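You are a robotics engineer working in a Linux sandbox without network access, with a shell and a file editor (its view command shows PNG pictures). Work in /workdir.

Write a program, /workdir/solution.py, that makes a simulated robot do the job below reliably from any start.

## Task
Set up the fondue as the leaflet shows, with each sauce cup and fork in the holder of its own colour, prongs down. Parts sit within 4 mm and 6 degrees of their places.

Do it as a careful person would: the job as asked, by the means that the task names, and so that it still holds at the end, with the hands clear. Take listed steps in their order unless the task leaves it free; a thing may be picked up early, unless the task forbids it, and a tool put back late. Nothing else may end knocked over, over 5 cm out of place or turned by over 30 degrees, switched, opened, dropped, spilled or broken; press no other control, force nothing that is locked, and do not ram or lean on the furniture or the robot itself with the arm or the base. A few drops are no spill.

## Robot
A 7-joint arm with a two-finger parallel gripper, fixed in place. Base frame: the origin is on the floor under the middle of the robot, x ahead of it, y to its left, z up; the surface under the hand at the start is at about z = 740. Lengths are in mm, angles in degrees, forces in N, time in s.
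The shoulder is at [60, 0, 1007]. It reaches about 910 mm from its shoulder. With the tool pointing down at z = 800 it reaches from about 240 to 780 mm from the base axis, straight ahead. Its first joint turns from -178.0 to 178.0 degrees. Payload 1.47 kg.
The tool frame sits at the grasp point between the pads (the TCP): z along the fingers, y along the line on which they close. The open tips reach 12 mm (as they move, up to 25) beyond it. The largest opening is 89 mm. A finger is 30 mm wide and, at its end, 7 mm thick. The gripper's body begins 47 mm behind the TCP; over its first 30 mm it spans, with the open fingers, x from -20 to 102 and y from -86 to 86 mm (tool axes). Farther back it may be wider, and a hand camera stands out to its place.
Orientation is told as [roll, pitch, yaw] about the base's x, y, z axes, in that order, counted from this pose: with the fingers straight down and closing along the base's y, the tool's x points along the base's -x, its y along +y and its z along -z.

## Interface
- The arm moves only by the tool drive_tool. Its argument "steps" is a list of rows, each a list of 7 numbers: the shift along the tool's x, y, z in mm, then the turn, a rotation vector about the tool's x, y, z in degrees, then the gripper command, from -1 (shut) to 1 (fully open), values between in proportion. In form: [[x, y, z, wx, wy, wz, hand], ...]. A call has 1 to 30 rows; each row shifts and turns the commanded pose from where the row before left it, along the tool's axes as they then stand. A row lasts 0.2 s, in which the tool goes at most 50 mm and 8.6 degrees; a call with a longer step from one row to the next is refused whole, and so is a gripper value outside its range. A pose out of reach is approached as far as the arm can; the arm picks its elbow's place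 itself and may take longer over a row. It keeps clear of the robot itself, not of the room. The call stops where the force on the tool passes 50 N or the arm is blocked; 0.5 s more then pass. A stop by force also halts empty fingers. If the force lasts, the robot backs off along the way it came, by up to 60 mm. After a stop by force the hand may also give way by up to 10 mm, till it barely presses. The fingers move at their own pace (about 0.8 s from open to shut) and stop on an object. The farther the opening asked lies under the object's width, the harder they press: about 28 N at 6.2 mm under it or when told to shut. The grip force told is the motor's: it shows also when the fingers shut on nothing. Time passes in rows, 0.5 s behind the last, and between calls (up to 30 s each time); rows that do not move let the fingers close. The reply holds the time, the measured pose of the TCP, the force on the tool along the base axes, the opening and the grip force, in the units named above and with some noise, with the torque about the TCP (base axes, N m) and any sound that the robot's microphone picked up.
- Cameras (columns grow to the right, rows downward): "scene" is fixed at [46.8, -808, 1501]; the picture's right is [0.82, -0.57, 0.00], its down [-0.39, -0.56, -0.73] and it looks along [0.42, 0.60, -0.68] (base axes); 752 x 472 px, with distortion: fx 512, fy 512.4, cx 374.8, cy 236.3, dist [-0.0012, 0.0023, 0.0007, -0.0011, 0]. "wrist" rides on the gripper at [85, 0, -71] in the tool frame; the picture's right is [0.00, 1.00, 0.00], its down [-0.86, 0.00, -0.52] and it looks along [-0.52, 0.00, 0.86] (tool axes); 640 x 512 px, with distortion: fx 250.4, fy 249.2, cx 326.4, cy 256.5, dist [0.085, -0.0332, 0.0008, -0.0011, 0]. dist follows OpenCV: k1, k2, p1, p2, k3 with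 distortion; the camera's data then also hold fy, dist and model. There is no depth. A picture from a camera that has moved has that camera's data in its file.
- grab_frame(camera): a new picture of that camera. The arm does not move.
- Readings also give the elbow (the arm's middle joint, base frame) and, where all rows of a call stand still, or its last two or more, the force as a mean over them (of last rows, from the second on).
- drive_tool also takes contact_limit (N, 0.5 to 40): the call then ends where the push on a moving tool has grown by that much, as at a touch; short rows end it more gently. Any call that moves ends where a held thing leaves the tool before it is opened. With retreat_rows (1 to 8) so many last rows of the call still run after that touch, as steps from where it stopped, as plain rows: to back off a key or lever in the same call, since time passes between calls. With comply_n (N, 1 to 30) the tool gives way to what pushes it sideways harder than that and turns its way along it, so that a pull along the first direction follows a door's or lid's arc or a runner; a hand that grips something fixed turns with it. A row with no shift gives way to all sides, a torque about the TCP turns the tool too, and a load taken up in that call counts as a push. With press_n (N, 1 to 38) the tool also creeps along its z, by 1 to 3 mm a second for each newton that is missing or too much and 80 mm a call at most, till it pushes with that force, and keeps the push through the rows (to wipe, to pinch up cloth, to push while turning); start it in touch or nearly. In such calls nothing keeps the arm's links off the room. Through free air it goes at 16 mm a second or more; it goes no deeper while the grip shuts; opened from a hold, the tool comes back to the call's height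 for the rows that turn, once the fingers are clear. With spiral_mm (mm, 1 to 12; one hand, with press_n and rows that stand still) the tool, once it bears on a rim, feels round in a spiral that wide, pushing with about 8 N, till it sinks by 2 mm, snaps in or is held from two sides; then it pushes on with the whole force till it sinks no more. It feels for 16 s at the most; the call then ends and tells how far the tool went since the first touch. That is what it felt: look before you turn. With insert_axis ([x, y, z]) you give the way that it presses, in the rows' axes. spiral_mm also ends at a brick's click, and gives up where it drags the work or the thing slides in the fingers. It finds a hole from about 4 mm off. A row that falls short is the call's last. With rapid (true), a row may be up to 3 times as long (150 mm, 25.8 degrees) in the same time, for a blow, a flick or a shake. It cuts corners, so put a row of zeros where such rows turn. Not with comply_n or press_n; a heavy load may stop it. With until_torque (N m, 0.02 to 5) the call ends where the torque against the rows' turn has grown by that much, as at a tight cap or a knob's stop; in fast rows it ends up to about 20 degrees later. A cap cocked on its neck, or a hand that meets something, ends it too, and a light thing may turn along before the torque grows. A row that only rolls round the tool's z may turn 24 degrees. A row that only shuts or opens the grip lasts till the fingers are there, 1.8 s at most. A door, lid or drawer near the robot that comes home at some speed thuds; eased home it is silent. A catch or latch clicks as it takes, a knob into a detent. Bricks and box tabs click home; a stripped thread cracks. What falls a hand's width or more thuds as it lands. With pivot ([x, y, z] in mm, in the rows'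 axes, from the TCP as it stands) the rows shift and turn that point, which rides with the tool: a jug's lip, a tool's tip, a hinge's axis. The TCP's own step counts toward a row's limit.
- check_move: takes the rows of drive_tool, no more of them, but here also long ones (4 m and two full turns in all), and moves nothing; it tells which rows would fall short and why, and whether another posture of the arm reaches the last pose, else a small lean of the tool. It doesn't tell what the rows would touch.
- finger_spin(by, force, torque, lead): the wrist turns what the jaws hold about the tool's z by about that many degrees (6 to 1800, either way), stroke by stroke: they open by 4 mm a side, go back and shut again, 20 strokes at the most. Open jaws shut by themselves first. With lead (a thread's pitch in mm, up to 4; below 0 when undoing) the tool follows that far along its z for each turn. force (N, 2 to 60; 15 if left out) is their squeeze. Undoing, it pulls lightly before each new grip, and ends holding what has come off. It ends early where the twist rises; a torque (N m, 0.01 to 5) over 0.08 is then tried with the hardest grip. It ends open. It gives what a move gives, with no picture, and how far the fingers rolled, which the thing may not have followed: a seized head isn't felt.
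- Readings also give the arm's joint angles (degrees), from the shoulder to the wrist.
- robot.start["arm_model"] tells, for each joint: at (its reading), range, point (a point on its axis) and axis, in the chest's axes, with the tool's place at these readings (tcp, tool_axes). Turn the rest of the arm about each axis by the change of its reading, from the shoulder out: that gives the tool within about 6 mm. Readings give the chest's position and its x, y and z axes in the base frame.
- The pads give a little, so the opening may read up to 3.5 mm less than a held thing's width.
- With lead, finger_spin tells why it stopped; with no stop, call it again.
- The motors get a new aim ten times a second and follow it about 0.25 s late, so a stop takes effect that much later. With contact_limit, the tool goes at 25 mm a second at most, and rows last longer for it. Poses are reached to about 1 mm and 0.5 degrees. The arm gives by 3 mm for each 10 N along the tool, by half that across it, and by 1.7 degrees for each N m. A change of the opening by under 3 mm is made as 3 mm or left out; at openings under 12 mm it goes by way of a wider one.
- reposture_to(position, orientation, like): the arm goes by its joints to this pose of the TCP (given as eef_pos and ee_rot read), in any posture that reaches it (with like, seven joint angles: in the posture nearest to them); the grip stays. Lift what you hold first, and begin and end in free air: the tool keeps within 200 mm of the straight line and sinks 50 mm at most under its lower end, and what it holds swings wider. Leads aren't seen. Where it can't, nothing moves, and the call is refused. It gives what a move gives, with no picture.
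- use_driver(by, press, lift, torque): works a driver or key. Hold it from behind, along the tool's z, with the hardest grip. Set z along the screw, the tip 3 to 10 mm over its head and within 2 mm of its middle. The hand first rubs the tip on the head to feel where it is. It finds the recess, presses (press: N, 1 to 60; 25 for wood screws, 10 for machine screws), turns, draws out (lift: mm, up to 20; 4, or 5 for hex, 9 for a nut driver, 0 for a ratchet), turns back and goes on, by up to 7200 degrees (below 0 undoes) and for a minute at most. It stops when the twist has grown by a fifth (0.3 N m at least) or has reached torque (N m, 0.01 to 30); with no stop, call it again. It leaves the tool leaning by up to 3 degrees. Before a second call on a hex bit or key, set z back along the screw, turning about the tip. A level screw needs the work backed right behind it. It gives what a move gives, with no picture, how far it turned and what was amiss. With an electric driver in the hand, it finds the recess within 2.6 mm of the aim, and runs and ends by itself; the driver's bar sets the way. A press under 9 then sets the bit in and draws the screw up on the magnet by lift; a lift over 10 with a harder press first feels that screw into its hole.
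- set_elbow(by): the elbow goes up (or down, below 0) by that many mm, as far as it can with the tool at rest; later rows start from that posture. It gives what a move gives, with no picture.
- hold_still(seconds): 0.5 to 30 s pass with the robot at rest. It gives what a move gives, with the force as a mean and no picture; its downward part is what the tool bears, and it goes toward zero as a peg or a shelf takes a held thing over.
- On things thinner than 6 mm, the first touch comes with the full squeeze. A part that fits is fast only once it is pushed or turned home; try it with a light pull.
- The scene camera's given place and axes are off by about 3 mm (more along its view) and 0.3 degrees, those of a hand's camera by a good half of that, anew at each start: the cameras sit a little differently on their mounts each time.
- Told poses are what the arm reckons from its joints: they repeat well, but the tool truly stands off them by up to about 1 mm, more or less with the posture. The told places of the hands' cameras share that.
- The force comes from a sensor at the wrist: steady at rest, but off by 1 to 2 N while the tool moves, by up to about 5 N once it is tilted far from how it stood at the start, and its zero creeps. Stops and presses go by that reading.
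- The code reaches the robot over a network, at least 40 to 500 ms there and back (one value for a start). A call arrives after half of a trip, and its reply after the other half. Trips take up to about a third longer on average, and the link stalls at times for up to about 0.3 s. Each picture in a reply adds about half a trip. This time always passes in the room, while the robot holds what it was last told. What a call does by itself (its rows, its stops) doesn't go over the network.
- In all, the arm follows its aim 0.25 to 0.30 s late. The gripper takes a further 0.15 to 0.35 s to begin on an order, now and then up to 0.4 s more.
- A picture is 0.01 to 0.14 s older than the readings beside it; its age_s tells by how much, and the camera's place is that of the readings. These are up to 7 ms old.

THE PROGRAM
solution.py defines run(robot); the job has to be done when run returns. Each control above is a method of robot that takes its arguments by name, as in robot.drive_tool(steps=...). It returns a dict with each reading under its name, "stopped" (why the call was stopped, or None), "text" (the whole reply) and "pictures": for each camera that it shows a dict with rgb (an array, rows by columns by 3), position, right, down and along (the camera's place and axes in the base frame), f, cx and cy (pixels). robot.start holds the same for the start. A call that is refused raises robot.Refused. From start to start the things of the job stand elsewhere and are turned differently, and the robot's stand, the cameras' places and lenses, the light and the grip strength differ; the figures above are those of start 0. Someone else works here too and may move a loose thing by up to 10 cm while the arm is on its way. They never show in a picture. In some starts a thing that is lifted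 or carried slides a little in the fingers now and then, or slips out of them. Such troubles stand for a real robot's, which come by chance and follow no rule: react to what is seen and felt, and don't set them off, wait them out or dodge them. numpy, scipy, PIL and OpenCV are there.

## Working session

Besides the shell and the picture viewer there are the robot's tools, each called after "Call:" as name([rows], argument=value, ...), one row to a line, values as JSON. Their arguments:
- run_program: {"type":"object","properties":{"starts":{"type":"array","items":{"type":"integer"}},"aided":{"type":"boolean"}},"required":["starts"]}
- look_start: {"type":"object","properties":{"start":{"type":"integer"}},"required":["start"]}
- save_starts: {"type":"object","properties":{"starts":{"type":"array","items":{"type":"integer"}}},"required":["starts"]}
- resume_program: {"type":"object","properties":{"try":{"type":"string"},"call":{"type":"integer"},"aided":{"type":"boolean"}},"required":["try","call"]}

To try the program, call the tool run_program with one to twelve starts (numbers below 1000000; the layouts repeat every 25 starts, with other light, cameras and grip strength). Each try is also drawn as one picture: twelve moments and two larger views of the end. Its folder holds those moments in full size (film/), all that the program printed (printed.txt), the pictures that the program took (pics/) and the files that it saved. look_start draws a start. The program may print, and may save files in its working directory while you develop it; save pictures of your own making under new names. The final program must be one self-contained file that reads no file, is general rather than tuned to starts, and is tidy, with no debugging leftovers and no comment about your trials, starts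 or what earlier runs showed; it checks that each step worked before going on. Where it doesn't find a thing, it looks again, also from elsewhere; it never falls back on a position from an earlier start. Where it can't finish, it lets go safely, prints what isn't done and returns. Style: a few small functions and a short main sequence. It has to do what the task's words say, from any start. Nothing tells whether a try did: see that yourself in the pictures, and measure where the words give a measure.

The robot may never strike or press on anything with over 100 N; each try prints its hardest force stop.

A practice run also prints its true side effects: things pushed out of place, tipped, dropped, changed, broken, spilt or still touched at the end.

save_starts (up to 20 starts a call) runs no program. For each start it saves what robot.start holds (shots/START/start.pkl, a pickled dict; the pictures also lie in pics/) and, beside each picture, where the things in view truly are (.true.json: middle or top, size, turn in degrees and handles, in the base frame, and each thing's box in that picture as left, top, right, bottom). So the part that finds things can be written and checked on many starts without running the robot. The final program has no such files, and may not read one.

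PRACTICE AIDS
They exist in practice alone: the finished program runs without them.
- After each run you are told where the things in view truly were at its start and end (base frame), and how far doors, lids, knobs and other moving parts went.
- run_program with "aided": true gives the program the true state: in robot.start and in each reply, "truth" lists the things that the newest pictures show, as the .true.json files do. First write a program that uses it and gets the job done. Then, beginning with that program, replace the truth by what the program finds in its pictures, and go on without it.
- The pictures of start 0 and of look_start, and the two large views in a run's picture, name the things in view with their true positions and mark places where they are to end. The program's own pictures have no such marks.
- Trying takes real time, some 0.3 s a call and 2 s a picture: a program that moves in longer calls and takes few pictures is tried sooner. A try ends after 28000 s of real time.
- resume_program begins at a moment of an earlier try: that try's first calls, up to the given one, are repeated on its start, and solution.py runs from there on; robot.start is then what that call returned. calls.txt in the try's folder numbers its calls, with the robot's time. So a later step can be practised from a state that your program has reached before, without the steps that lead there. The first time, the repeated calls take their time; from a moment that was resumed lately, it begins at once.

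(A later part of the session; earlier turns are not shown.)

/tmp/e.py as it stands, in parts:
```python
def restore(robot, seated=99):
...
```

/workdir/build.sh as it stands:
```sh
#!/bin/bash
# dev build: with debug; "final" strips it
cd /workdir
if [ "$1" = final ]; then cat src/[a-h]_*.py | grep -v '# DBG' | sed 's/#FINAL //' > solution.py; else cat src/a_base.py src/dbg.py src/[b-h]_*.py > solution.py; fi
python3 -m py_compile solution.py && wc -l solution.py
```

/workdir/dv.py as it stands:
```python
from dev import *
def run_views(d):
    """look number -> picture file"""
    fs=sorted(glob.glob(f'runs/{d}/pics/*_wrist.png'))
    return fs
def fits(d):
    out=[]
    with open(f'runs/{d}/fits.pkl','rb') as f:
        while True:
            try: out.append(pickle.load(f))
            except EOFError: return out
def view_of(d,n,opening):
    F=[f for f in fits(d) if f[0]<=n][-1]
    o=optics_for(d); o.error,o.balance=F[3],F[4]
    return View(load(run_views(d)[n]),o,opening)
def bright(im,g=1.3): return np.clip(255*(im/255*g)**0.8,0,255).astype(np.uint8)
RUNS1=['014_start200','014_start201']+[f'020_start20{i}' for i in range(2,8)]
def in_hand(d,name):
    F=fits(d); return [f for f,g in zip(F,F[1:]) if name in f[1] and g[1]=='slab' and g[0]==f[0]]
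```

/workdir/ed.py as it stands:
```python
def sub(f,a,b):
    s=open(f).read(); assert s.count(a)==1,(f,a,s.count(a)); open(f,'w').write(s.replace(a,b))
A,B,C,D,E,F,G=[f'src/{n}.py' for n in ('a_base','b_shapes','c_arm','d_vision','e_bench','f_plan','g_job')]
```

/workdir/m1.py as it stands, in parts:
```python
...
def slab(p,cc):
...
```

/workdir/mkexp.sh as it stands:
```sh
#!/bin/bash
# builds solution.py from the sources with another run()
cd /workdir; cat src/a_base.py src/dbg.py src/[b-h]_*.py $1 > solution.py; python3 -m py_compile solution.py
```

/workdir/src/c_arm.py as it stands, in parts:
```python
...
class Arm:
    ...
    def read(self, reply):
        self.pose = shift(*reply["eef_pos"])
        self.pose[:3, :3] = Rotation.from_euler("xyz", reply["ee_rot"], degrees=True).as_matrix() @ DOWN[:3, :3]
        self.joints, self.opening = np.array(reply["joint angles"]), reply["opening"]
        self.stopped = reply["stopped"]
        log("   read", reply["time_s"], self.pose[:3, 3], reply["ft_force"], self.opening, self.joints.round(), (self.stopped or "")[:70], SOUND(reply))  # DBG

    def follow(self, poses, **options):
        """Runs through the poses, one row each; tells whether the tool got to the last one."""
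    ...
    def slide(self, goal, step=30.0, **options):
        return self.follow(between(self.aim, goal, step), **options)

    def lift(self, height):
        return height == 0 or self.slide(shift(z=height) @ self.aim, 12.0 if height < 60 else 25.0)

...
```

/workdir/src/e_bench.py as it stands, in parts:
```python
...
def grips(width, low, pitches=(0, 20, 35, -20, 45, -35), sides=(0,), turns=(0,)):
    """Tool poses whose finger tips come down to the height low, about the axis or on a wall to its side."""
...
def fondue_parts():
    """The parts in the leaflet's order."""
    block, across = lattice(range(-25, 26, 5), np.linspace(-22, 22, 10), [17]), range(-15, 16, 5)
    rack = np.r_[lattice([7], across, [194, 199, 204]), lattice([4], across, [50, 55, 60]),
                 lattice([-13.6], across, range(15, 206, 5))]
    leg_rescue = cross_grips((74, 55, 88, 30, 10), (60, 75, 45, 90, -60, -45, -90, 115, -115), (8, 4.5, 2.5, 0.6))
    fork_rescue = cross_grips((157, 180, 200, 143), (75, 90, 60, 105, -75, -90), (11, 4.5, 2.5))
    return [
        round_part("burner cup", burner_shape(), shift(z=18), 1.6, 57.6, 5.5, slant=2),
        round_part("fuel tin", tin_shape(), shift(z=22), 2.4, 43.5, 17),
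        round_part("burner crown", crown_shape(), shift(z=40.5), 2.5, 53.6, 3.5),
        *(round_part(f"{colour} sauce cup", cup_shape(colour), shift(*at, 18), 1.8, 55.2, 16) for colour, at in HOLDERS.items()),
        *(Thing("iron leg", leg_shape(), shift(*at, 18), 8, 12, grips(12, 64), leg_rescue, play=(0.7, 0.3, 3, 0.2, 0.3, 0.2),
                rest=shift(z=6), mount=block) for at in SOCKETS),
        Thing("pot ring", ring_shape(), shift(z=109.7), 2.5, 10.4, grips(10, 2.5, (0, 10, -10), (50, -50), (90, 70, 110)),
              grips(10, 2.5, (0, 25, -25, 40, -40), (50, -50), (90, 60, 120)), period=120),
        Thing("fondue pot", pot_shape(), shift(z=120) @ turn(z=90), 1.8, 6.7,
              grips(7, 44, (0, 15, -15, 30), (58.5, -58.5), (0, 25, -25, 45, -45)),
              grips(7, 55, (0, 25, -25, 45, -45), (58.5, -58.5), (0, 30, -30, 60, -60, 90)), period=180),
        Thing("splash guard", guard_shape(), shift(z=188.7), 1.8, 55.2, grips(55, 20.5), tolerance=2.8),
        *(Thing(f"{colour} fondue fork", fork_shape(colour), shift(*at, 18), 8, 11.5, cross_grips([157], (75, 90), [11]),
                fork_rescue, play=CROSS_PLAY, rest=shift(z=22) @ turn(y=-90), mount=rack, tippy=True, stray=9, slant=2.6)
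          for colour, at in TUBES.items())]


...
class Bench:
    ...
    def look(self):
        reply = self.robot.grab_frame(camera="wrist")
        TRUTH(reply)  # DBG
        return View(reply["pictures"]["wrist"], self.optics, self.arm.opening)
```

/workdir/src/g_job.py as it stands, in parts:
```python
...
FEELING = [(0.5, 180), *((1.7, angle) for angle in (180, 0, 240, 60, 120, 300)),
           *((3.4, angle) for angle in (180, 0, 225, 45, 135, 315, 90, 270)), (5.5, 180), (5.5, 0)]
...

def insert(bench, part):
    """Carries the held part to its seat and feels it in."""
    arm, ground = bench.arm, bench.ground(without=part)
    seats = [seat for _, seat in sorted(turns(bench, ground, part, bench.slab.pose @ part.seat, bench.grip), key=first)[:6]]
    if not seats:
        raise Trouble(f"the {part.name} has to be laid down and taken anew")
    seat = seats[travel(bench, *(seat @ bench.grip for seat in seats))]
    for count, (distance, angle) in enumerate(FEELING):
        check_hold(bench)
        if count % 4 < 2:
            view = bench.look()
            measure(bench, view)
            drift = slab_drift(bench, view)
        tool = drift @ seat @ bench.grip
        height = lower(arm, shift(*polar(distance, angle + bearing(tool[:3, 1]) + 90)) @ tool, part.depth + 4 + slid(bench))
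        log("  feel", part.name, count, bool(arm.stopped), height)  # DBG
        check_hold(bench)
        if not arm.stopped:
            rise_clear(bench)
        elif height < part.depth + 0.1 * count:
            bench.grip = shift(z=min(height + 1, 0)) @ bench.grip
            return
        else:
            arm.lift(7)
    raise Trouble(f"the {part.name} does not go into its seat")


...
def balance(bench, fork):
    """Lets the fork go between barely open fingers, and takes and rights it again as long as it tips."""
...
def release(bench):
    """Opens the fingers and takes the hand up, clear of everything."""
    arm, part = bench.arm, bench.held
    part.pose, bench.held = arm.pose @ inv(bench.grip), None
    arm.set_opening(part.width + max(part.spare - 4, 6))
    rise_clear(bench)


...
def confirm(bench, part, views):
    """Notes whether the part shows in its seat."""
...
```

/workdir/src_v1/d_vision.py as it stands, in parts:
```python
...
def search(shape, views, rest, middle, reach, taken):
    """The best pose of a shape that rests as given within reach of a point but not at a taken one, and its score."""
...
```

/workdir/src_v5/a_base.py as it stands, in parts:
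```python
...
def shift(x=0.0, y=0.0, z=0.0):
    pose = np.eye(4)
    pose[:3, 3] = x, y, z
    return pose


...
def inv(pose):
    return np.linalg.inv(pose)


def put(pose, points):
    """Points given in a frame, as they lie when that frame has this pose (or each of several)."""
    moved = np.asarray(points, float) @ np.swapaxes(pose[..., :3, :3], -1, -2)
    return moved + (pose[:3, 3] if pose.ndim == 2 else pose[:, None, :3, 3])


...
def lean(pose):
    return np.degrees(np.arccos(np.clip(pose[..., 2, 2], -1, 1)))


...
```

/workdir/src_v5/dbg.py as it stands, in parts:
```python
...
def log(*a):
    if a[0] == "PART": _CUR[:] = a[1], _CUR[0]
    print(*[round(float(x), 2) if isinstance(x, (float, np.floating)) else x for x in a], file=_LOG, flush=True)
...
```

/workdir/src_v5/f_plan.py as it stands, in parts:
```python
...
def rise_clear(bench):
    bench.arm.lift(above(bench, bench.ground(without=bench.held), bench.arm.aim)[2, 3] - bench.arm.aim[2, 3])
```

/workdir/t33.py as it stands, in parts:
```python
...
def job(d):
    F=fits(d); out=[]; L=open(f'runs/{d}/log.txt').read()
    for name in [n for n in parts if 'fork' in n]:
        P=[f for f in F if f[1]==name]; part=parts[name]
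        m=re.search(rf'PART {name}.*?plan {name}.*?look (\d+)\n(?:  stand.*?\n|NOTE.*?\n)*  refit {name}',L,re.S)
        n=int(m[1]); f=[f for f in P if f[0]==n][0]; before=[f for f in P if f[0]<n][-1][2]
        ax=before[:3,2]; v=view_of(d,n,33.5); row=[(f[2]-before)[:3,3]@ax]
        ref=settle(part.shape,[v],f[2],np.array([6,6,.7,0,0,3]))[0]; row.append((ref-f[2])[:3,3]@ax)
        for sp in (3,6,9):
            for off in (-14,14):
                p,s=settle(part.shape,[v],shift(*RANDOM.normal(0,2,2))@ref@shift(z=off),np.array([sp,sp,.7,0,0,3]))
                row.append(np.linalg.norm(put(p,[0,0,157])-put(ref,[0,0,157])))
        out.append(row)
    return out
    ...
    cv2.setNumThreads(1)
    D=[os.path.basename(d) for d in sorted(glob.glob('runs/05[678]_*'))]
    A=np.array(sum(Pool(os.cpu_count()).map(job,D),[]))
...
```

```bash
cd /workdir && python3 - <<'EOF'
from ed import *
sub(G, '''def insert(bench, part):
''', '''def walled_in(arm):
    """Whether the held fork, just off the bottom, meets a wall to both sides: beside its tube it stands as low as in it."""
    bottom, raised, walls = arm.aim, shift(z=4) @ arm.aim, 0
    for side in (-15, 15):
        arm.slide(raised)
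        arm.slide(raised @ shift(y=side), 1.2, contact_limit=2)
        walls += bool(arm.stopped)
        log("  wall", bool(arm.stopped), (inv(raised) @ arm.pose)[1, 3], arm.opening)  # DBG
    arm.follow([raised, raised, bottom])
    return walls == 2


def insert(bench, part):
''')
sub(G, '''        if not arm.stopped:
            rise_clear(bench)
        elif height < part.depth + 0.1 * count:
            bench.grip = shift(z=min(height + 1, 0)) @ bench.grip
            return
        else:
            arm.lift(7)
''', '''        if arm.stopped and height > part.depth + 0.1 * count:
            arm.lift(7)
        elif not arm.stopped or part.tippy and not walled_in(arm):
            rise_clear(bench)
        else:
            bench.grip = shift(z=min(height + 1, 0)) @ bench.grip
            return
''')
EOF
cat > exp_613.py <<'EOF'


def run(robot):
    bench = restore(robot, 15)
    part, arm = bench.parts[15], bench.arm
    arm.grip = -1.0
    log("PART", part.name)
    bench.held, bench.from_table = part, False
    bench.grip = bench.first_grip = shift(z=-9) @ part.grips[0]
    FEELING.insert(0, (15, 180)); FEELING.insert(1, (15, 90))
    insert(bench, part)
    balance(bench, part)
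    release(bench)
    confirm(bench, part, [bench.look()])
    print(part.done)
EOF
cat restore.py exp_613.py > /tmp/e.py && ./mkexp.sh /tmp/e.py
```

```text
(no output)
```

Call:
resume_program(try="060_start613", call=396)

```text
start 613: the program ran to its end; ended at 826 s after 87 calls; force stops 0; side effects: none; picture: runs/064_start613/film.png
truly, at the start (base frame, mm): soapstone fondue slab middle [480.0, -50.0, 784.0], turned -90.0 degrees; burner cup middle [692.0, 96.0, 749.0], turned -91.0 degrees; fuel tin middle [580.0, 158.0, 756.0], turned 82.0 degrees; burner crown middle [684.0, 215.0, 748.0], turned 75.0 degrees; iron leg middle [671.0, -310.0, 798.0], turned -105.0 degrees; iron leg middle [657.0, -359.0, 798.0], turned -105.0 degrees; iron leg middle [644.0, -407.0, 798.0], turned -105.0 degrees; pot ring middle [381.0, 411.0, 748.0], turned 152.0 degrees; fondue pot middle [400.0, 231.0, 777.0], turned -6.0 degrees; splash guard middle [574.0, 415.0, 756.0], turned -62.0 degrees; green sauce cup middle [344.0, -248.0, 758.0], turned -98.0 degrees; red sauce cup middle [342.0, -332.0, 758.0], turned -86.0 degrees; blue sauce cup middle [353.0, -415.0, 758.0], turned -74.0 degrees; yellow sauce cup middle [449.0, -581.0, 758.0], turned -139.0 degrees; blue fondue fork middle [444.0, -379.0, 762.0], turned -10.0 degrees; yellow fondue fork middle [486.0, -386.0, 762.0], turned -10.0 degrees
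truly, at the end (base frame, mm): soapstone fondue slab middle [480.0, -50.0, 784.0], turned -90.0 degrees; burner cup middle [479.0, -50.0, 767.0], turned -132.0 degrees; fuel tin middle [480.0, -50.0, 778.0], turned 62.0 degrees; burner crown middle [479.0, -50.0, 789.0], turned 49.0 degrees; iron leg middle [545.0, -50.0, 810.0], turned -16.0 degrees; iron leg middle [447.0, 6.0, 810.0], turned -23.0 degrees; iron leg middle [447.0, -106.0, 810.0], turned -82.0 degrees; pot ring middle [475.0, -59.0, 857.0], turned 150.0 degrees; fondue pot middle [480.0, -49.0, 896.0], turned -90.0 degrees; splash guard middle [480.0, -49.0, 944.0], turned -101.0 degrees; green sauce cup middle [558.0, -129.0, 776.0], turned -43.0 degrees; red sauce cup middle [401.0, 29.0, 776.0], turned -29.0 degrees; blue sauce cup middle [558.0, 28.0, 776.0], turned -31.0 degrees; yellow sauce cup middle [401.0, -129.0, 776.0], turned -84.0 degrees; blue fondue fork middle [601.0, -18.0, 868.0], turned -78.0 degrees; yellow fondue fork middle [461.0, -170.0, 868.0], turned 75.0 degrees
True
```

```bash
cd /workdir && grep -E "feel|wall|sway|confirm|refit red" runs/064_start613/log.txt | cut -c1-150
```

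```text
  refit red fondue fork 0.14 moved [-0.1 -0.2  2. ] [-0.2  0.1  0. ] 
  feel red fondue fork 0 True 0.56
  wall False -16.23 11.5
  wall False 14.01 11.5
  refit red fondue fork 0.16 moved [-0.7  0.2 -0.6] [0.3 0.4 0. ] 
  feel red fondue fork 1 True 1.7
  wall False -15.71 11.5
  wall True 4.37 11.5
  feel red fondue fork 2 True 71.5
  feel red fondue fork 3 True 71.6
  refit red fondue fork 0.2 moved [-0.2 -0.7 -1.4] [-0.3 -0.  -0. ] 
  feel red fondue fork 4 True 0.21
  wall True -2.76 11.5
  wall True 3.44 11.5
  refit red fondue fork 0.13 moved [-0.2  0.1 -0. ] [-0.2 -1.3  0. ] 
  sway 3.12 3.59 5.5
  refit red fondue fork 0.15 moved [ 0.  0. -0.] [ 1.  -0.5 -0. ] 
  sway -2.08 3.2 5.5
  refit red fondue fork 0.19 moved [-0.1 -0.1  0. ] [ 1.2  1.3 -0. ] 
  sway -6.0 -1.58 5.5
  refit red fondue fork 0.17 moved [-0.1  0.   0. ] [-2.6 -0.8  0. ] 
  sway 9.28 -2.28 5.5
  refit red fondue fork 0.15 moved [-0.4 -0.2 -0.1] [-0.9 -0.6  0. ] 
  sway 3.63 0.54 5.5
  refit red fondue fork 0.15 moved [0.2 0.1 0. ] [-3.9 -1.9  0.1] 
  sway 15.14 -1.38 5.5
  refit red fondue fork 0.13 moved [ 0.  -0.   0.1] [ 0.3 -1.  -0. ] 
  sway 0.78 3.71 5.5
  refit red fondue fork 0.2 moved [0.  0.1 0.1] [-0.2  0.4  0. ] 
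  sway -0.01 -1.8 5.5
  refit red fondue fork 0.2 moved [0.1 0.  0. ] [-0.2  0.4  0. ] 
  sway -0.08 -1.82 18
  refit red fondue fork 0.26 moved [-2.2  2.9  0.6] [0.8 1.2 0.3] 
  confirm red fondue fork [-3.5  1.8  0.9] 2.44 TRUE 
```

```bash
cd /workdir && L=runs/061_start613/log.txt; grep -E "^SLAB|slab follows" $L; sed -n '/^PART yellow fondue fork/,/^PART red fondue/p' $L | grep -E "refit|feel|sway|confirm" | cut -c1-160; sed -n '/^PART inspect/,$p' $L | grep -E "refit|confirm|END" | cut -c1-160; echo; grep -h "^SLAB" runs/05[678]*/log.txt | cut -c1-120
```

```text
SLAB err [-0.2 -0.2  0. ] tilt 0.0/0 [ 0.1  1.2 -5.9] [-0.1  0.2 -0.7]
  refit yellow fondue fork 0.34 moved [-2.7 -2.  -0.2] [-0.   0.   0.2] err [-1.8 -2.4 -0.2] tilt 90.0/90
  refit yellow fondue fork 0.14 moved [ 0.5 -0.1 -1.9] [-0.5  0.1 -0. ] err [ 0.1 -3.3 -0.8] tilt 89.5/90
  refit yellow fondue fork 0.18 moved [0.3 0.2 0.3] [ 0.2 -0.1  0. ] err [-1.7 -1.9  0.3] tilt 0.4/1
  refit slab 0.12 moved [-0.5 -2.1 -0.1] [ 0.   0.  -0.3] err [-0.7 -2.3 -0.1] tilt 0.0/0
  feel yellow fondue fork 0 True 71.05
  refit yellow fondue fork 0.17 moved [ 0.2 -0.   0.2] [ 0.1 -0.1  0. ] err [-2.4 -2.7  0.5] tilt 0.4/1
  refit slab 0.1 moved [-0.6 -2.5 -0.2] [ 0.   0.  -0.3] err [-0.8 -2.7 -0.2] tilt 0.0/0
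  feel yellow fondue fork 1 True 71.51
  feel yellow fondue fork 2 True 71.21
  feel yellow fondue fork 3 True 71.51
  refit yellow fondue fork 0.19 moved [ 0.1 -0.3 -0.1] [-0.2  0.   0. ] err [-1.8 -2.3 -0.1] tilt 0.0/1
  refit slab 0.1 moved [-0.3 -2.3 -0.3] [ 0.   0.  -0.2] err [-0.5 -2.5 -0.3] tilt 0.0/0
  feel yellow fondue fork 4 True 1.45
  refit yellow fondue fork 0.2 moved [ 0.2 -0.2 -0.1] [ 1.  -0.5  0. ] err [-2.2 -2.9  1.1] tilt 1.2/0
  sway 3.94 0.62 5.5
  refit yellow fondue fork 0.19 moved [ 0.1 -0.1  0. ] [-0.4 -0.2  0. ] err [-1.7 -2.8  1.2] tilt 0.6/2
  sway -0.71 -1.2 5.5
  refit yellow fondue fork 0.21 moved [ 0.2 -0.1  0. ] [-0.4 -0.3  0. ] err [-1.7 -2.7  1.2] tilt 0.6/2
  sway -0.72 -1.29 18
  refit yellow fondue fork 0.26 moved [ 1.2 -5.5  0.6] [-2.3  0.1 -0.4] err [-0.3 -4.9  1.8] tilt 2.6/2
  confirm yellow fondue fork [-0.5 -6.2  2. ] 2.57 TRUE [ 0.3  3.6 -0. ] tilt 2 yaw 72
  refit slab 0.13 moved [-0.1  0.5  0. ] [ 0.   0.  -0.2] err [0.1 1.2 0. ] tilt 0.0/0
  refit slab 0.11 moved [-0.2 -0.4  0. ] [0. 0. 0.] err [-0.   0.8  0. ] tilt 0.0/0
  refit yellow sauce cup 0.48 moved [0.3 0.2 0.1] [0.5 0.4 0. ] err [ 1.7 -0.4  1.7] tilt 1.4/0
  confirm yellow sauce cup [1.3 0.5 1.7] 1.38 TRUE [-0.3  0.5 -0. ] tilt 0 yaw -90
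  refit blue sauce cup 0.39 moved [-0.9 -0.3 -0.4] [-0.  1. -0.] err [-1.3  0.4 -0.2] tilt 1.8/0
  confirm blue sauce cup [-1.5 -0.5 -0.2] 1.85 TRUE [ 0.4 -1.1 -0. ] tilt 0 yaw -45
  refit red sauce cup 0.4 moved [ 0.3 -0.2  0.2] [ 0.4 -0.8  0.2] err [-0.  -0.5  1. ] tilt 2.0/0
  confirm red sauce cup [ 0.8 -0.7  1. ] 1.98 TRUE [ 0.3 -0.5 -0. ] tilt 0 yaw -22
  refit green sauce cup 0.29 moved [-0.1  0.2  0.5] [ 0.1 -0.2  0.1] err [0.2 1.5 1.1] tilt 1.4/0
  confirm green sauce cup [-0.3 -0.2  1.1] 1.44 TRUE [-0.2 -2.1 -0. ] tilt 0 yaw -23
  refit splash guard 0.35 moved [-0.2 -0.2 -0.2] [-0.4 -0.1  0.3] err [-0.6  0.6  0.6] tilt 0.7/0
  confirm splash guard [-0.5 -0.4 -0.1] 0.71 TRUE [ 0.  -0.8 -0.7] tilt 0 yaw -101
  refit blue fondue fork 0.29 moved [ 0.1 -0.6 -0.5] [-0.3  0.   0.1] err [-0.3  1.4  0.1] tilt 0.2/0
  confirm blue fondue fork [-1.1 -0.2  0.1] 0.24 TRUE [-0.3 -1.6 -0. ] tilt 0 yaw -74
  refit yellow fondue fork 0.3 moved [1.5 1.3 0.3] [ 0.1 -0.1  0. ] err [ 1.  -0.6  0.5] tilt 2.4/2
  confirm yellow fondue fork [ 1.4 -2.5  0.6] 2.41 TRUE [ 1.6  2.5 -0. ] tilt 2 yaw 72
  refit red fondue fork 0.28 moved [-0.3 -2.1 -0.6] [-0.6  0.  -0.1] 
  confirm red fondue fork [-2.  -2.6 -0.1] 0.64 TRUE 
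  refit green fondue fork 0.22 moved [-1.  -0.3 -0.2] [-0.2  0.4  0.1] 
  confirm green fondue fork [-0.9 -0.   0. ] 0.6 TRUE 
  refit slab 0.14 moved [0.4 0.8 0. ] [ 0.   0.  -0.1] err [0.2 0.6 0. ] tilt 0.0/0
  refit yellow sauce cup 0.47 moved [ 0.1 -1.2  0.1] [ 0.3  0.3 -0.1] err [ 1.7 -0.8  1.7] tilt 0.9/0
  confirm yellow sauce cup [1.  0.3 1.7] 0.89 TRUE [-0.7  0.8 -0. ] tilt 0 yaw -90
  refit blue sauce cup 0.43 moved [-2.   0.7  0.1] [-0.1  0.9 -0.1] err [-0.7  0.8  0.2] tilt 0.9/0
  confirm blue sauce cup [-0.7 -0.2  0.2] 0.93 TRUE [ 0.3 -1.1 -0. ] tilt 0 yaw -45
  refit red sauce cup 0.39 moved [-0.8 -1.3  0.1] [ 0.3 -0.9 -0. ] err [-0.  -0.6  0.8] tilt 1.1/0
  confirm red sauce cup [ 0.5 -0.5  0.8] 1.06 TRUE [ 0.3 -0.1 -0. ] tilt 0 yaw -22
  refit green sauce cup 0.33 moved [0.8 0.1 0.5] [ 0.6  0.5 -0. ] err [0.8 1.4 0.6] tilt 1.5/0
  confirm green sauce cup [-0.1 -0.4  0.6] 1.46 TRUE [-0.7 -2.1 -0. ] tilt 0 yaw -23
  refit splash guard 0.42 moved [-1.3 -0.7  0.6] [-0.8 -0.3 -0. ] err [-0.1  0.5  0.8] tilt 0.3/0
  confirm splash guard [-0.3 -0.2  0.1] 0.29 TRUE [-0.2 -0.6 -0.7] tilt 0 yaw -101
  refit blue fondue fork 0.31 moved [ 1.7 -2.   0.4] [-0.2 -0.5 -0.1] err [-0.2  1.5  0.5] tilt 0.4/0
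  confirm blue fondue fork [-1.2  0.3  0.5] 0.36 TRUE [-0.5 -1.8 -0. ] tilt 0 yaw -74
  refit yellow fondue fork 0.28 moved [ 1.6  1.7 -1.3] [-0.2  0.4 -0.1] err [ 1.2 -2.   0.6] tilt 2.8/2
  confirm yellow fondue fork [ 1.1 -4.5  0.7] 2.8 TRUE [ 1.1  2.7 -0. ] tilt 2 yaw 72
  refit red fondue fork 0.34 moved [ 2.6 -1.8  1.4] [ 0.4 -0.7 -0.1] 
  confirm red fondue fork [-1.6 -0.5  0.6] 0.53 TRUE 
  refit green fondue fork 0.2 moved [-3.2  0.9 -0.1] [-1.   0.8 -0.4] 
  confirm green fondue fork [0.1 0.2 0.2] 0.81 TRUE 
  refit slab 0.13 moved [-0.1  0.5  0. ] [ 0.   0.  -0.2] err [0.1 1.2 0. ] tilt 0.0/0
  refit slab 0.11 moved [-0.2 -0.4  0. ] [0. 0. 0.] err [-0.   0.8  0. ] tilt 0.0/0
  refit yellow sauce cup 0.48 moved [0.3 0.2 0.1] [0.5 0.4 0. ] err [ 1.7 -0.4  1.7] tilt 1.4/0
  confirm yellow sauce cup [1.3 0.5 1.7] 1.38 TRUE [-0.3  0.5 -0. ] tilt 0 yaw -90
  refit blue sauce cup 0.39 moved [-0.9 -0.3 -0.4] [-0.  1. -0.] err [-1.3  0.4 -0.2] tilt 1.8/0
  confirm blue sauce cup [-1.5 -0.5 -0.2] 1.85 TRUE [ 0.4 -1.1 -0. ] tilt 0 yaw -45
  refit red sauce cup 0.4 moved [ 0.3 -0.2  0.2] [ 0.4 -0.8  0.2] err [-0.  -0.5  1. ] tilt 2.0/0
  confirm red sauce cup [ 0.8 -0.7  1. ] 1.98 TRUE [ 0.3 -0.5 -0. ] tilt 0 yaw -22
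  refit green sauce cup 0.29 moved [-0.1  0.2  0.5] [ 0.1 -0.2  0.1] err [0.2 1.5 1.1] tilt 1.4/0
  confirm green sauce cup [-0.3 -0.2  1.1] 1.44 TRUE [-0.2 -2.1 -0. ] tilt 0 yaw -23
  refit splash guard 0.35 moved [-0.2 -0.2 -0.2] [-0.4 -0.1  0.3] err [-0.6  0.6  0.6] tilt 0.7/0
  confirm splash guard [-0.5 -0.4 -0.1] 0.71 TRUE [ 0.  -0.8 -0.7] tilt 0 yaw -101
  refit blue fondue fork 0.29 moved [ 0.1 -0.6 -0.5] [-0.3  0.   0.1] err [-0.3  1.4  0.1] tilt 0.2/0
  confirm blue fondue fork [-1.1 -0.2  0.1] 0.24 TRUE [-0.3 -1.6 -0. ] tilt 0 yaw -74
  refit yellow fondue fork 0.3 moved [1.5 1.3 0.3] [ 0.1 -0.1  0. ] err [ 1.  -0.6  0.5] tilt 2.4/2
  confirm yellow fondue fork [ 1.4 -2.5  0.6] 2.41 TRUE [ 1.6  2.5 -0. ] tilt 2 yaw 72
  refit red fondue fork 0.28 moved [-0.3 -2.1 -0.6] [-0.6  0.  -0.1] 
  confirm red fondue fork [-2.  -2.6 -0.1] 0.64 TRUE 
  refit green fondue fork 0.22 moved [-1.  -0.3 -0.2] [-0.2  0.4  0.1] 
  confirm green fondue fork [-0.9 -0.   0. ] 0.6 TRUE 
ENDTRUE
ENDTRUE
END burner cup [-0.  -0.   0.2] tilt 0 yaw -125
END fuel tin [-1.  -0.  -0.2] tilt 0 yaw 60
END burner crown [-1. -0. -0.] tilt 0 yaw 64
END yellow sauce cup [-0.3  1.3 -0. ] tilt 0 yaw -90
END blue sauce cup [ 0.3 -0.3 -0. ] tilt 0 yaw -45
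END red sauce cup [ 0.3  0.3 -0. ] tilt 0 yaw -22
END green sauce cup [-0.3 -1.3 -0. ] tilt 0 yaw -23
END iron leg [ 0.  -0.7 -0.5] tilt 0 yaw -28
END iron leg [ 0.1  0.  -0.5] tilt 0 yaw -29
END iron leg [-1.1  0.6 -0.5] tilt 0 yaw -83
END pot ring [ 0.2  0.1 -0.7] tilt 0 yaw 149
END fondue pot [-0. -0. -1.] tilt 0 yaw -91
END splash guard [-0.  -0.  -0.7] tilt 0 yaw -101
END blue fondue fork [-0.4 -0.9 -0. ] tilt 0 yaw -74
END yellow fondue fork [ 1.6  3.3 -0. ] tilt 2 yaw 72
END red fondue fork 
END green fondue fork 

SLAB err [-0.9 -1.2  0. ] tilt 0.0/0 [ 0.1  1.5 -1.8] [ 0.1  0.1 -0.1]
SLAB err [0.1 0.1 0. ] tilt 0.0/0 [ 1.8  0.1 -2.3] [-0.3  0.   0. ]
SLAB err [0.4 0.4 0. ] tilt 0.0/0 [ 1.   1.7 -1.3] [ 0.1  0.2 -0.1]
SLAB err [-0.6  0.7  0. ] tilt 0.0/0 [ 1.1 -1.7 -1.5] [-0.1  0.1  0.2]
SLAB err [-0.3 -0.1  0. ] tilt 0.0/0 [-1.8 -0.1 -5. ] [0.  0.1 0.4]
SLAB err [ 0.1 -0.2  0. ] tilt 0.0/0 [ 0.2  1.2 -3.7] [-0.1  0.1  0.2]
SLAB err [-0.9 -0.2  0. ] tilt 0.0/0 [-0.8  1.   1.9] [ 0.2  0.  -0.2]
SLAB err [0.4 0.4 0. ] tilt 0.0/0 [0.7 1.  1.4] [-0.1  0.1 -0.1]
SLAB err [-0.4  0.3  0. ] tilt 0.0/0 [-0.1 -0.3 -3.1] [-0.2 -0.   0.5]
SLAB err [0.2 0.7 0. ] tilt 0.0/0 [-0.9 -0.6 -4.1] [ 0.1  0.4 -0.4]
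SLAB err [ 0.4 -1.1  0. ] tilt 0.0/0 [ 0.3  0.5 -2.1] [0. 0. 0.]
SLAB err [-0.3  1.   0. ] tilt 0.0/0 [-1.2 -0.9 -3.1] [0.2 0.1 0.3]
SLAB err [-0.1  0.5  0. ] tilt 0.0/0 [-1.   0.5  5.7] [ 0.2 -0.  -0.1]
SLAB err [-0.1 -0.1  0. ] tilt 0.0/0 [-0.4 -0.4 -0.7] [-0.  -0.1 -0.2]
SLAB err [0.4 0.3 0. ] tilt 0.0/0 [-0.1  0.1  1.2] [ 0.1 -0.   0.1]
SLAB err [0.2 0.5 0. ] tilt 0.0/0 [ 1.   1.5 -0.9] [-0.1 -0.  -0.1]
SLAB err [ 0.3 -0.3  0. ] tilt 0.0/0 [ 2.2  1.6 -1.8] [-0.1  0.2 -0.2]
SLAB err [-0.9  0.5  0. ] tilt 0.0/0 [-0.9  1.4  0.7] [0.2 0.2 0.4]
SLAB err [-0.4 -0.3  0. ] tilt 0.0/0 [-0.9 -0.2 -1.3] [0.1 0.1 0.1]
SLAB err [0.  0.9 0. ] tilt 0.0/0 [2.2 0.5 0.8] [ 0.  -0.  -0.1]
SLAB err [-0.2  0.7  0. ] tilt 0.0/0 [ 1.8  1.4 -4.1] [0.2 0.  0.1]
SLAB err [-0.1 -0.1  0. ] tilt 0.0/0 [ 0.4  1.9 -2.5] [-0.2  0.1 -0. ]
SLAB err [ 0.3 -0.2  0. ] tilt 0.0/0 [0.7 1.4 1.5] [-0.  -0.1  0.2]
SLAB err [-0.2 -0.2  0. ] tilt 0.0/0 [ 0.   3.2 -0.2] [0.1 0.1 0.2]
SLAB err [0.2 0.1 0. ] tilt 0.0/0 [0.1 0.  0.2] [-0.1 -0.1  0.3]
SLAB err [-0.8  0.9  0. ] tilt 0.0/0 [ 0.4  0.5 -4.7] [-0.3  0.1 -0. ]
SLAB err [0.7 0.5 0. ] tilt 0.0/0 [-0.6 -0.7  5.4] [-0.2  0.1 -0.1]
SLAB err [-0.5  0.5 -0. ] tilt 0.0/0 [-0.6  1.5  3.8] [-0.1  0.2 -0.1]
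SLAB err [-0.5 -0.1  0. ] tilt 0.0/0 [-0.3  1.1 -4.1] [0.1 0.  0.3]
SLAB err [-0.1 -0.2 -0. ] tilt 0.0/0 [ 0.9  0.4 -1. ] [-0.  -0.1  0.3]
```

```bash
cd /workdir && cat > t34.py <<'EOF'
from dv import *
import re
parts={p.name:p for p in fondue_parts()}
rows=[]
for d in [os.path.basename(d) for d in sorted(glob.glob('runs/05[678]_*')+glob.glob('runs/061_*'))]:
    F=fits(d); L=open(f'runs/{d}/log.txt').read()
    k=max(i for i,f in enumerate(F) if f[1]=='slab'); slab=F[k][2]
    for f in F[k+1:]:
        if 'fork' not in f[1]: continue
        e=inv(slab@parts[f[1]].seat)@f[2]
        m=re.search(rf'END {f[1]} \[(.*?)\] tilt (\d+)',L)
        t=np.array(m[1].split(),float) if m else None
        rows.append((np.hypot(*put(e,[0,0,110])[:2]),np.hypot(*put(e,[0,0,175])[:2]),lean(e),np.nan if t is None else np.hypot(*t[:2]),int(m[2]) if m else -1,d[:3]+d[-3:],f[1][:3]))
A=np.array([r[:5] for r in rows]); ok=~np.isnan(A[:,3])
print(len(A),ok.sum(),'corr',[round(np.corrcoef(A[ok,i],A[ok,3])[0,1],2) for i in range(3)])
print('pct 50 80 90 95',[np.percentile(A[:,i],[50,80,90,95]) for i in range(3)])
for r in sorted(rows,key=lambda r:-r[1])[:16]: print(np.array(r[:5]),*r[5:])
print('by truth')
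for r in sorted([r for r in rows if r[3]==r[3]],key=lambda r:-r[3])[:8]: print(np.array(r[:5]),*r[5:])
EOF
python3 t34.py
```

```text
124 63 corr [np.float64(0.81), np.float64(0.84), np.float64(0.71)]
pct 50 80 90 95 [array([0.96, 1.67, 2.14, 2.72]), array([1.03, 1.82, 2.59, 4.05]), array([0.2 , 0.6 , 0.94, 1.28])]
[3.48 6.08 2.3  3.32 2.  ] 056500 yel
[3.25 5.65 2.41 3.67 2.  ] 061613 yel
[3.02 4.85 1.64 2.77 2.  ] 056508 blu
[3.19 4.68 1.32 3.   1.  ] 058538 blu
[ 2.75  4.39  1.51   nan -1.  ] 057529 red
[ 3.21  4.32  1.29   nan -1.  ] 056509 red
[ 2.93  4.07  1.05   nan -1.  ] 058524 gre
[ 2.55  3.9   1.25   nan -1.  ] 057514 gre
[2.45 3.78 1.17 3.05 1.  ] 058522 yel
[2.18 3.24 0.95 1.7  1.  ] 056504 yel
[ 2.25  2.92  0.91   nan -1.  ] 058522 gre
[ 1.6   2.63  0.92   nan -1.  ] 056501 gre
[1.66 2.59 0.91 2.14 1.  ] 057514 blu
[ 1.9   2.58  0.6    nan -1.  ] 058518 red
[ 1.85  2.5   0.6    nan -1.  ] 061613 gre
[0.87 2.3  1.52 1.62 0.  ] 056509 blu
by truth
[3.25 5.65 2.41 3.67 2.  ] 061613 yel
[3.48 6.08 2.3  3.32 2.  ] 056500 yel
[2.45 3.78 1.17 3.05 1.  ] 058522 yel
[3.19 4.68 1.32 3.   1.  ] 058538 blu
[3.02 4.85 1.64 2.77 2.  ] 056508 blu
[1.8  1.91 0.21 2.38 0.  ] 058523 yel
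[2.16 2.15 0.05 2.2  0.  ] 057515 yel
[1.66 2.59 0.91 2.14 1.  ] 057514 blu
```

```bash
cd /workdir && python3 - <<'EOF'
import glob,re,numpy as np
first=[];redo=0
for d in sorted(glob.glob('runs/05[678]_*')):
    L=open(d+'/log.txt').read()
    for blk in L.split('\nPART ')[1:]:
        if not blk.split('\n')[0].endswith('fork'): continue
        for m in re.finditer(r'confirm (\w+) fondue fork \[.*?\] (\S+) TRUE( \[(.*)\] tilt (\d+))?',blk): first.append((float(m[2]),int(m[5]) if m[5] else -1))
        s=re.findall(r'spot \w+ fondue fork 3 \d+ \[.*?\]( err .*)?',blk)
        if s: print(d[-12:],blk.split('\n')[0][:3],s,'redo' if 'plan' in blk else '')
A=np.array(first); print(len(A),[(t,int((A[:,0]>t).sum())) for t in (1.5,1.8,2,2.3,2.6)], A[A[:,0]>1.5].tolist())
EOF
```

```text
056_start502 blu [' err [-1.6  2.9  0.2] tilt 6.3/4'] redo
056_start506 gre [''] 
056_start508 gre [''] redo
056_start509 yel [' err [0.1 1.  0. ] tilt 0.0/0'] 
056_start509 red [''] 
057_start511 yel [' err [0.4 0.6 0.6] tilt 4.2/4'] redo
057_start512 blu [' err [0.1 0.7 0.1] tilt 4.6/4'] redo
057_start512 blu [' err [-0.4  2.4 -0.3] tilt 2.7/3'] redo
057_start514 blu [' err [0.5 0.2 0. ] tilt 3.1/3'] redo
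058_start521 blu [' err [0.4 1.5 0. ] tilt 0.0/1'] 
123 [(1.5, 11), (1.8, 6), (2, 5), (2.3, 1), (2.6, 1)] [[2.19, 2.0], [1.94, 1.0], [2.22, -1.0], [1.8, 1.0], [1.67, 1.0], [3.9, 4.0], [2.22, 2.0], [1.73, 0.0], [1.51, 1.0], [2.17, 1.0], [1.66, 1.0]]
```

```bash
cd /workdir && python3 - <<'EOF'
from ed import *
sub(E, 'stray=9, slant=2.6)', 'stray=9, slant=2)')
EOF
./build.sh && rm -rf src_v6 && cp -r src src_v6
```

```text
1534 solution.py
```

Call:
run_program(starts=[613,615,616,617,618,619], aided=true)

```text
start 613: the program ran to its end; ended at 1219 s after 633 calls; force stops 0; side effects: none; picture: runs/065_start613/film.png
truly, at the start (base frame, mm): soapstone fondue slab middle [480.0, -50.0, 784.0], turned -90.0 degrees; burner cup middle [692.0, 96.0, 749.0], turned -91.0 degrees; fuel tin middle [580.0, 158.0, 756.0], turned 82.0 degrees; burner crown middle [684.0, 215.0, 748.0], turned 75.0 degrees; iron leg middle [671.0, -310.0, 798.0], turned -105.0 degrees; iron leg middle [657.0, -359.0, 798.0], turned -105.0 degrees; iron leg middle [644.0, -407.0, 798.0], turned -105.0 degrees; pot ring middle [381.0, 411.0, 748.0], turned 152.0 degrees; fondue pot middle [400.0, 231.0, 777.0], turned -6.0 degrees; splash guard middle [574.0, 415.0, 756.0], turned -62.0 degrees; green sauce cup middle [344.0, -248.0, 758.0], turned -98.0 degrees; red sauce cup middle [342.0, -332.0, 758.0], turned -86.0 degrees; blue sauce cup middle [353.0, -415.0, 758.0], turned -74.0 degrees; yellow sauce cup middle [449.0, -581.0, 758.0], turned -139.0 degrees; blue fondue fork middle [444.0, -379.0, 762.0], turned -10.0 degrees; yellow fondue fork middle [486.0, -386.0, 762.0], turned -10.0 degrees
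truly, at the end (base frame, mm): soapstone fondue slab middle [480.0, -50.0, 784.0], turned -90.0 degrees; burner cup middle [480.0, -50.0, 767.0], turned -110.0 degrees; fuel tin middle [480.0, -50.0, 778.0], turned 70.0 degrees; burner crown middle [480.0, -50.0, 789.0], turned 42.0 degrees; iron leg middle [447.0, 7.0, 811.0], turned -74.0 degrees; iron leg middle [545.0, -50.0, 810.0], turned -25.0 degrees; iron leg middle [447.0, -106.0, 810.0], turned -82.0 degrees; pot ring middle [475.0, -59.0, 857.0], turned 150.0 degrees; fondue pot middle [481.0, -49.0, 896.0], turned -90.0 degrees; splash guard middle [481.0, -50.0, 944.0], turned -103.0 degrees; green sauce cup middle [559.0, -128.0, 776.0], turned -50.0 degrees; red sauce cup middle [401.0, 28.0, 776.0], turned -30.0 degrees; blue sauce cup middle [558.0, 28.0, 776.0], turned -42.0 degrees; yellow sauce cup middle [402.0, -129.0, 776.0], turned -104.0 degrees; blue fondue fork middle [603.0, -20.0, 868.0], turned -56.0 degrees; yellow fondue fork middle [460.0, -174.0, 868.0], turned 75.0 degrees
iron leg: the iron leg is not in the fingers
The fondue is set up.

start 615: the program ran to its end; ended at 978 s after 554 calls; force stops 0; side effects: none; picture: runs/065_start615/film.png
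truly, at the start (base frame, mm): soapstone fondue slab middle [486.0, -92.0, 784.0], turned -90.0 degrees; burner cup middle [614.0, 124.0, 749.0], turned -91.0 degrees; fuel tin middle [680.0, 201.0, 756.0], turned 80.0 degrees; burner crown middle [533.0, 114.0, 748.0], turned -101.0 degrees; iron leg middle [633.0, -354.0, 798.0], turned -98.0 degrees; iron leg middle [626.0, -404.0, 798.0], turned -98.0 degrees; iron leg middle [618.0, -453.0, 798.0], turned -98.0 degrees; pot ring middle [356.0, 326.0, 748.0], turned -138.0 degrees; fondue pot middle [395.0, 136.0, 777.0], turned -1.0 degrees; splash guard middle [557.0, 326.0, 756.0], turned 86.0 degrees; green sauce cup middle [357.0, -295.0, 758.0], turned -77.0 degrees; red sauce cup middle [348.0, -420.0, 758.0], turned -45.0 degrees; blue sauce cup middle [463.0, -621.0, 758.0], turned -2.0 degrees; yellow sauce cup middle [356.0, -573.0, 758.0], turned -84.0 degrees; blue fondue fork middle [434.0, -415.0, 762.0], turned 0.0 degrees; yellow fondue fork middle [476.0, -415.0, 762.0], turned 0.0 degrees
truly, at the end (base frame, mm): soapstone fondue slab middle [486.0, -92.0, 784.0], turned -90.0 degrees; burner cup middle [486.0, -93.0, 767.0], turned -95.0 degrees; burner crown middle [485.0, -93.0, 789.0], turned -123.0 degrees; iron leg middle [454.0, -36.0, 810.0], turned -9.0 degrees; iron leg middle [552.0, -93.0, 810.0], turned -24.0 degrees; pot ring middle [481.0, -101.0, 857.0], turned 150.0 degrees; fondue pot middle [485.0, -93.0, 896.0], turned -91.0 degrees; splash guard middle [486.0, -93.0, 944.0], turned 39.0 degrees; green sauce cup middle [564.0, -172.0, 776.0], turned -30.0 degrees; red sauce cup middle [408.0, -13.0, 776.0], turned 2.0 degrees; blue sauce cup middle [565.0, -15.0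, 776.0], turned 37.0 degrees; yellow sauce cup middle [407.0, -171.0, 776.0], turned -58.0 degrees; blue fondue fork middle [608.0, -60.0, 868.0], turned -75.0 degrees; yellow fondue fork middle [464.0, -217.0, 868.0], turned 58.0 degrees; red fondue fork middle [464.0, 31.0, 868.0], turned -46.0 degrees; green fondue fork middle [609.0, -125.0, 868.0], turned 77.0 degrees
The fondue is set up.

start 616: the program ran to its end; ended at 812 s after 459 calls; force stops 0; side effects: none; picture: runs/065_start616/film.png
truly, at the start (base frame, mm): soapstone fondue slab middle [489.0, -68.0, 784.0], turned -89.0 degrees; burner cup middle [698.0, 271.0, 749.0], turned 180.0 degrees; fuel tin middle [675.0, 174.0, 756.0], turned -75.0 degrees; burner crown middle [599.0, 195.0, 748.0], turned -99.0 degrees; iron leg middle [671.0, -284.0, 798.0], turned -98.0 degrees; iron leg middle [664.0, -334.0, 798.0], turned -98.0 degrees; iron leg middle [657.0, -383.0, 798.0], turned -98.0 degrees; pot ring middle [415.0, 420.0, 748.0], turned 3.0 degrees; fondue pot middle [405.0, 182.0, 777.0], turned 2.0 degrees; splash guard middle [613.0, 419.0, 756.0], turned -24.0 degrees; green sauce cup middle [318.0, -289.0, 758.0], turned -13.0 degrees; red sauce cup middle [337.0, -412.0, 758.0], turned -61.0 degrees; blue sauce cup middle [491.0, -565.0, 758.0], turned -60.0 degrees; yellow sauce cup middle [347.0, -553.0, 758.0], turned 26.0 degrees; blue fondue fork middle [423.0, -349.0, 762.0], turned -1.0 degrees; yellow fondue fork middle [465.0, -350.0, 762.0], turned -1.0 degrees
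truly, at the end (base frame, mm): soapstone fondue slab middle [489.0, -68.0, 784.0], turned -89.0 degrees; burner cup middle [489.0, -67.0, 767.0], turned 160.0 degrees; fuel tin middle [489.0, -67.0, 778.0], turned -115.0 degrees; burner crown middle [488.0, -66.0, 789.0], turned -131.0 degrees; iron leg middle [554.0, -66.0, 810.0], turned -22.0 degrees; iron leg middle [458.0, -124.0, 810.0], turned -85.0 degrees; iron leg middle [455.0, -12.0, 810.0], turned -37.0 degrees; pot ring middle [484.0, -59.0, 857.0], turned 31.0 degrees; fondue pot middle [489.0, -67.0, 896.0], turned -89.0 degrees; splash guard middle [488.0, -67.0, 944.0], turned -70.0 degrees; green sauce cup middle [569.0, -144.0, 776.0], turned 47.0 degrees; red sauce cup middle [409.0, 9.0, 776.0], turned -4.0 degrees; blue sauce cup middle [567.0, 12.0, 776.0], turned -30.0 degrees; yellow sauce cup middle [413.0, -147.0, 776.0], turned 76.0 degrees; blue fondue fork middle [611.0, -33.0, 868.0], turned -77.0 degrees; yellow fondue fork middle [469.0, -192.0, 868.0], turned 61.0 degrees
The fondue is set up.

start 617: the program ran to its end; ended at 957 s after 483 calls; force stops 0; side effects: none; picture: runs/065_start617/film.png
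truly, at the start (base frame, mm): soapstone fondue slab middle [350.0, 363.0, 784.0], turned -42.0 degrees; burner cup middle [249.0, 577.0, 749.0], turned 149.0 degrees; fuel tin middle [342.0, 664.0, 756.0], turned 20.0 degrees; burner crown middle [307.0, 777.0, 748.0], turned -91.0 degrees; iron leg middle [644.0, 327.0, 798.0], turned -23.0 degrees; iron leg middle [690.0, 307.0, 798.0], turned -23.0 degrees; iron leg middle [737.0, 288.0, 798.0], turned -23.0 degrees; pot ring middle [-19.0, 623.0, 748.0], turned -50.0 degrees; fondue pot middle [120.0, 511.0, 777.0], turned 43.0 degrees; splash guard middle [127.0, 772.0, 756.0], turned -136.0 degrees; green sauce cup middle [430.0, 132.0, 758.0], turned -21.0 degrees; red sauce cup middle [749.0, 66.0, 758.0], turned 163.0 degrees; blue sauce cup middle [515.0, 28.0, 758.0], turned -58.0 degrees; yellow sauce cup middle [668.0, 5.0, 758.0], turned -47.0 degrees; blue fondue fork middle [542.0, 127.0, 762.0], turned 48.0 degrees; yellow fondue fork middle [570.0, 158.0, 762.0], turned 48.0 degrees
truly, at the end (base frame, mm): soapstone fondue slab middle [350.0, 363.0, 784.0], turned -42.0 degrees; burner cup middle [350.0, 363.0, 767.0], turned 153.0 degrees; burner crown middle [351.0, 363.0, 789.0], turned -106.0 degrees; iron leg middle [370.0, 302.0, 811.0], turned -14.0 degrees; iron leg middle [286.0, 377.0, 810.0], turned 35.0 degrees; iron leg middle [393.0, 412.0, 810.0], turned 32.0 degrees; pot ring middle [353.0, 354.0, 858.0], turned -162.0 degrees; fondue pot middle [351.0, 364.0, 896.0], turned -39.0 degrees; splash guard middle [351.0, 364.0, 944.0], turned -165.0 degrees; green sauce cup middle [461.0, 369.0, 776.0], turned 95.0 degrees; red sauce cup middle [239.0, 358.0, 776.0], turned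 -140.0 degrees; blue sauce cup middle [345.0, 475.0, 776.0], turned -27.0 degrees; yellow sauce cup middle [355.0, 252.0, 776.0], turned -4.0 degrees; blue fondue fork middle [407.0, 475.0, 868.0], turned -28.0 degrees; yellow fondue fork middle [426.0, 267.0, 868.0], turned 105.0 degrees; red fondue fork middle [244.0, 430.0, 868.0], turned 14.0 degrees
green sauce cup: stopped in row 7: the held thing left the tool; the commanded pose is now the measured one
green sauce cup: the green sauce cup has to be laid down and taken anew
The fondue is set up.

start 618: the program ran to its end; ended at 1028 s after 603 calls; force stops 0; side effects: none; picture: runs/065_start618/film.png
truly, at the start (base frame, mm): soapstone fondue slab middle [478.0, -97.0, 784.0], turned -91.0 degrees; burner cup middle [625.0, 115.0, 749.0], turned 136.0 degrees; fuel tin middle [708.0, 207.0, 756.0], turned -112.0 degrees; burner crown middle [534.0, 136.0, 748.0], turned -88.0 degrees; iron leg middle [666.0, -302.0, 798.0], turned -85.0 degrees; iron leg middle [671.0, -352.0, 798.0], turned -85.0 degrees; iron leg middle [675.0, -402.0, 798.0], turned -85.0 degrees; pot ring middle [400.0, 390.0, 748.0], turned -52.0 degrees; fondue pot middle [394.0, 181.0, 777.0], turned 170.0 degrees; splash guard middle [576.0, 339.0, 756.0], turned -93.0 degrees; green sauce cup middle [341.0, -291.0, 758.0], turned -101.0 degrees; red sauce cup middle [339.0, -376.0, 758.0], turned -118.0 degrees; blue sauce cup middle [304.0, -516.0, 758.0], turned -80.0 degrees; yellow sauce cup middle [368.0, -613.0, 758.0], turned -121.0 degrees; blue fondue fork middle [444.0, -430.0, 762.0], turned 6.0 degrees; yellow fondue fork middle [486.0, -426.0, 762.0], turned 6.0 degrees
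truly, at the end (base frame, mm): soapstone fondue slab middle [478.0, -97.0, 784.0], turned -91.0 degrees; burner cup middle [478.0, -97.0, 767.0], turned 132.0 degrees; fuel tin middle [477.0, -97.0, 778.0], turned -144.0 degrees; burner crown middle [477.0, -97.0, 789.0], turned -110.0 degrees; iron leg middle [444.0, -152.0, 811.0], turned -74.0 degrees; iron leg middle [447.0, -40.0, 810.0], turned -14.0 degrees; iron leg middle [543.0, -99.0, 810.0], turned -28.0 degrees; pot ring middle [488.0, -97.0, 857.0], turned -92.0 degrees; fondue pot middle [477.0, -96.0, 896.0], turned 88.0 degrees; splash guard middle [477.0, -96.0, 944.0], turned -139.0 degrees; green sauce cup middle [555.0, -178.0, 776.0], turned -47.0 degrees; red sauce cup middle [401.0, -17.0, 776.0], turned -70.0 degrees; blue sauce cup middle [558.0, -20.0, 776.0], turned -39.0 degrees; yellow sauce cup middle [399.0, -175.0, 776.0], turned -87.0 degrees; blue fondue fork middle [599.0, -68.0, 868.0], turned -73.0 degrees; yellow fondue fork middle [453.0, -221.0, 868.0], turned 61.0 degrees
blue fondue fork: the blue fondue fork is not in the fingers
The fondue is set up.

start 619: the program ran to its end; ended at 998 s after 525 calls; force stops 0; side effects: none; picture: runs/065_start619/film.png
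truly, at the start (base frame, mm): soapstone fondue slab middle [498.0, -90.0, 784.0], turned -92.0 degrees; burner cup middle [647.0, 121.0, 749.0], turned -90.0 degrees; fuel tin middle [758.0, 207.0, 756.0], turned -35.0 degrees; burner crown middle [538.0, 141.0, 748.0], turned -120.0 degrees; iron leg middle [652.0, -310.0, 798.0], turned -77.0 degrees; iron leg middle [663.0, -359.0, 798.0], turned -77.0 degrees; iron leg middle [675.0, -407.0, 798.0], turned -77.0 degrees; pot ring middle [387.0, 351.0, 748.0], turned 52.0 degrees; fondue pot middle [385.0, 151.0, 777.0], turned -1.0 degrees; splash guard middle [610.0, 382.0, 756.0], turned -136.0 degrees; green sauce cup middle [351.0, -292.0, 758.0], turned -94.0 degrees; red sauce cup middle [326.0, -410.0, 758.0], turned 110.0 degrees; blue sauce cup middle [324.0, -540.0, 758.0], turned 21.0 degrees; yellow sauce cup middle [530.0, -652.0, 758.0], turned 84.0 degrees; blue fondue fork middle [433.0, -418.0, 762.0], turned -7.0 degrees; yellow fondue fork middle [475.0, -423.0, 762.0], turned -7.0 degrees
truly, at the end (base frame, mm): soapstone fondue slab middle [498.0, -90.0, 784.0], turned -92.0 degrees; burner cup middle [497.0, -90.0, 767.0], turned -107.0 degrees; burner crown middle [497.0, -91.0, 789.0], turned -140.0 degrees; iron leg middle [465.0, -31.0, 811.0], turned -10.0 degrees; iron leg middle [561.0, -91.0, 811.0], turned -14.0 degrees; pot ring middle [491.0, -79.0, 858.0], turned 28.0 degrees; fondue pot middle [496.0, -89.0, 897.0], turned -88.0 degrees; splash guard middle [496.0, -89.0, 945.0], turned 173.0 degrees; green sauce cup middle [573.0, -171.0, 776.0], turned -47.0 degrees; red sauce cup middle [420.0, -9.0, 776.0], turned 153.0 degrees; blue sauce cup middle [577.0,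 -14.0, 776.0], turned 67.0 degrees; yellow sauce cup middle [416.0, -167.0, 776.0], turned 137.0 degrees; blue fondue fork middle [620.0, -60.0, 868.0], turned -81.0 degrees; yellow fondue fork middle [472.0, -214.0, 868.0], turned 54.0 degrees; red fondue fork middle [478.0, 36.0, 868.0], turned -47.0 degrees; green fondue fork middle [620.0, -126.0, 868.0], turned 75.0 degrees
pot ring: the fingers met something beside the pot ring
The fondue is set up.
```

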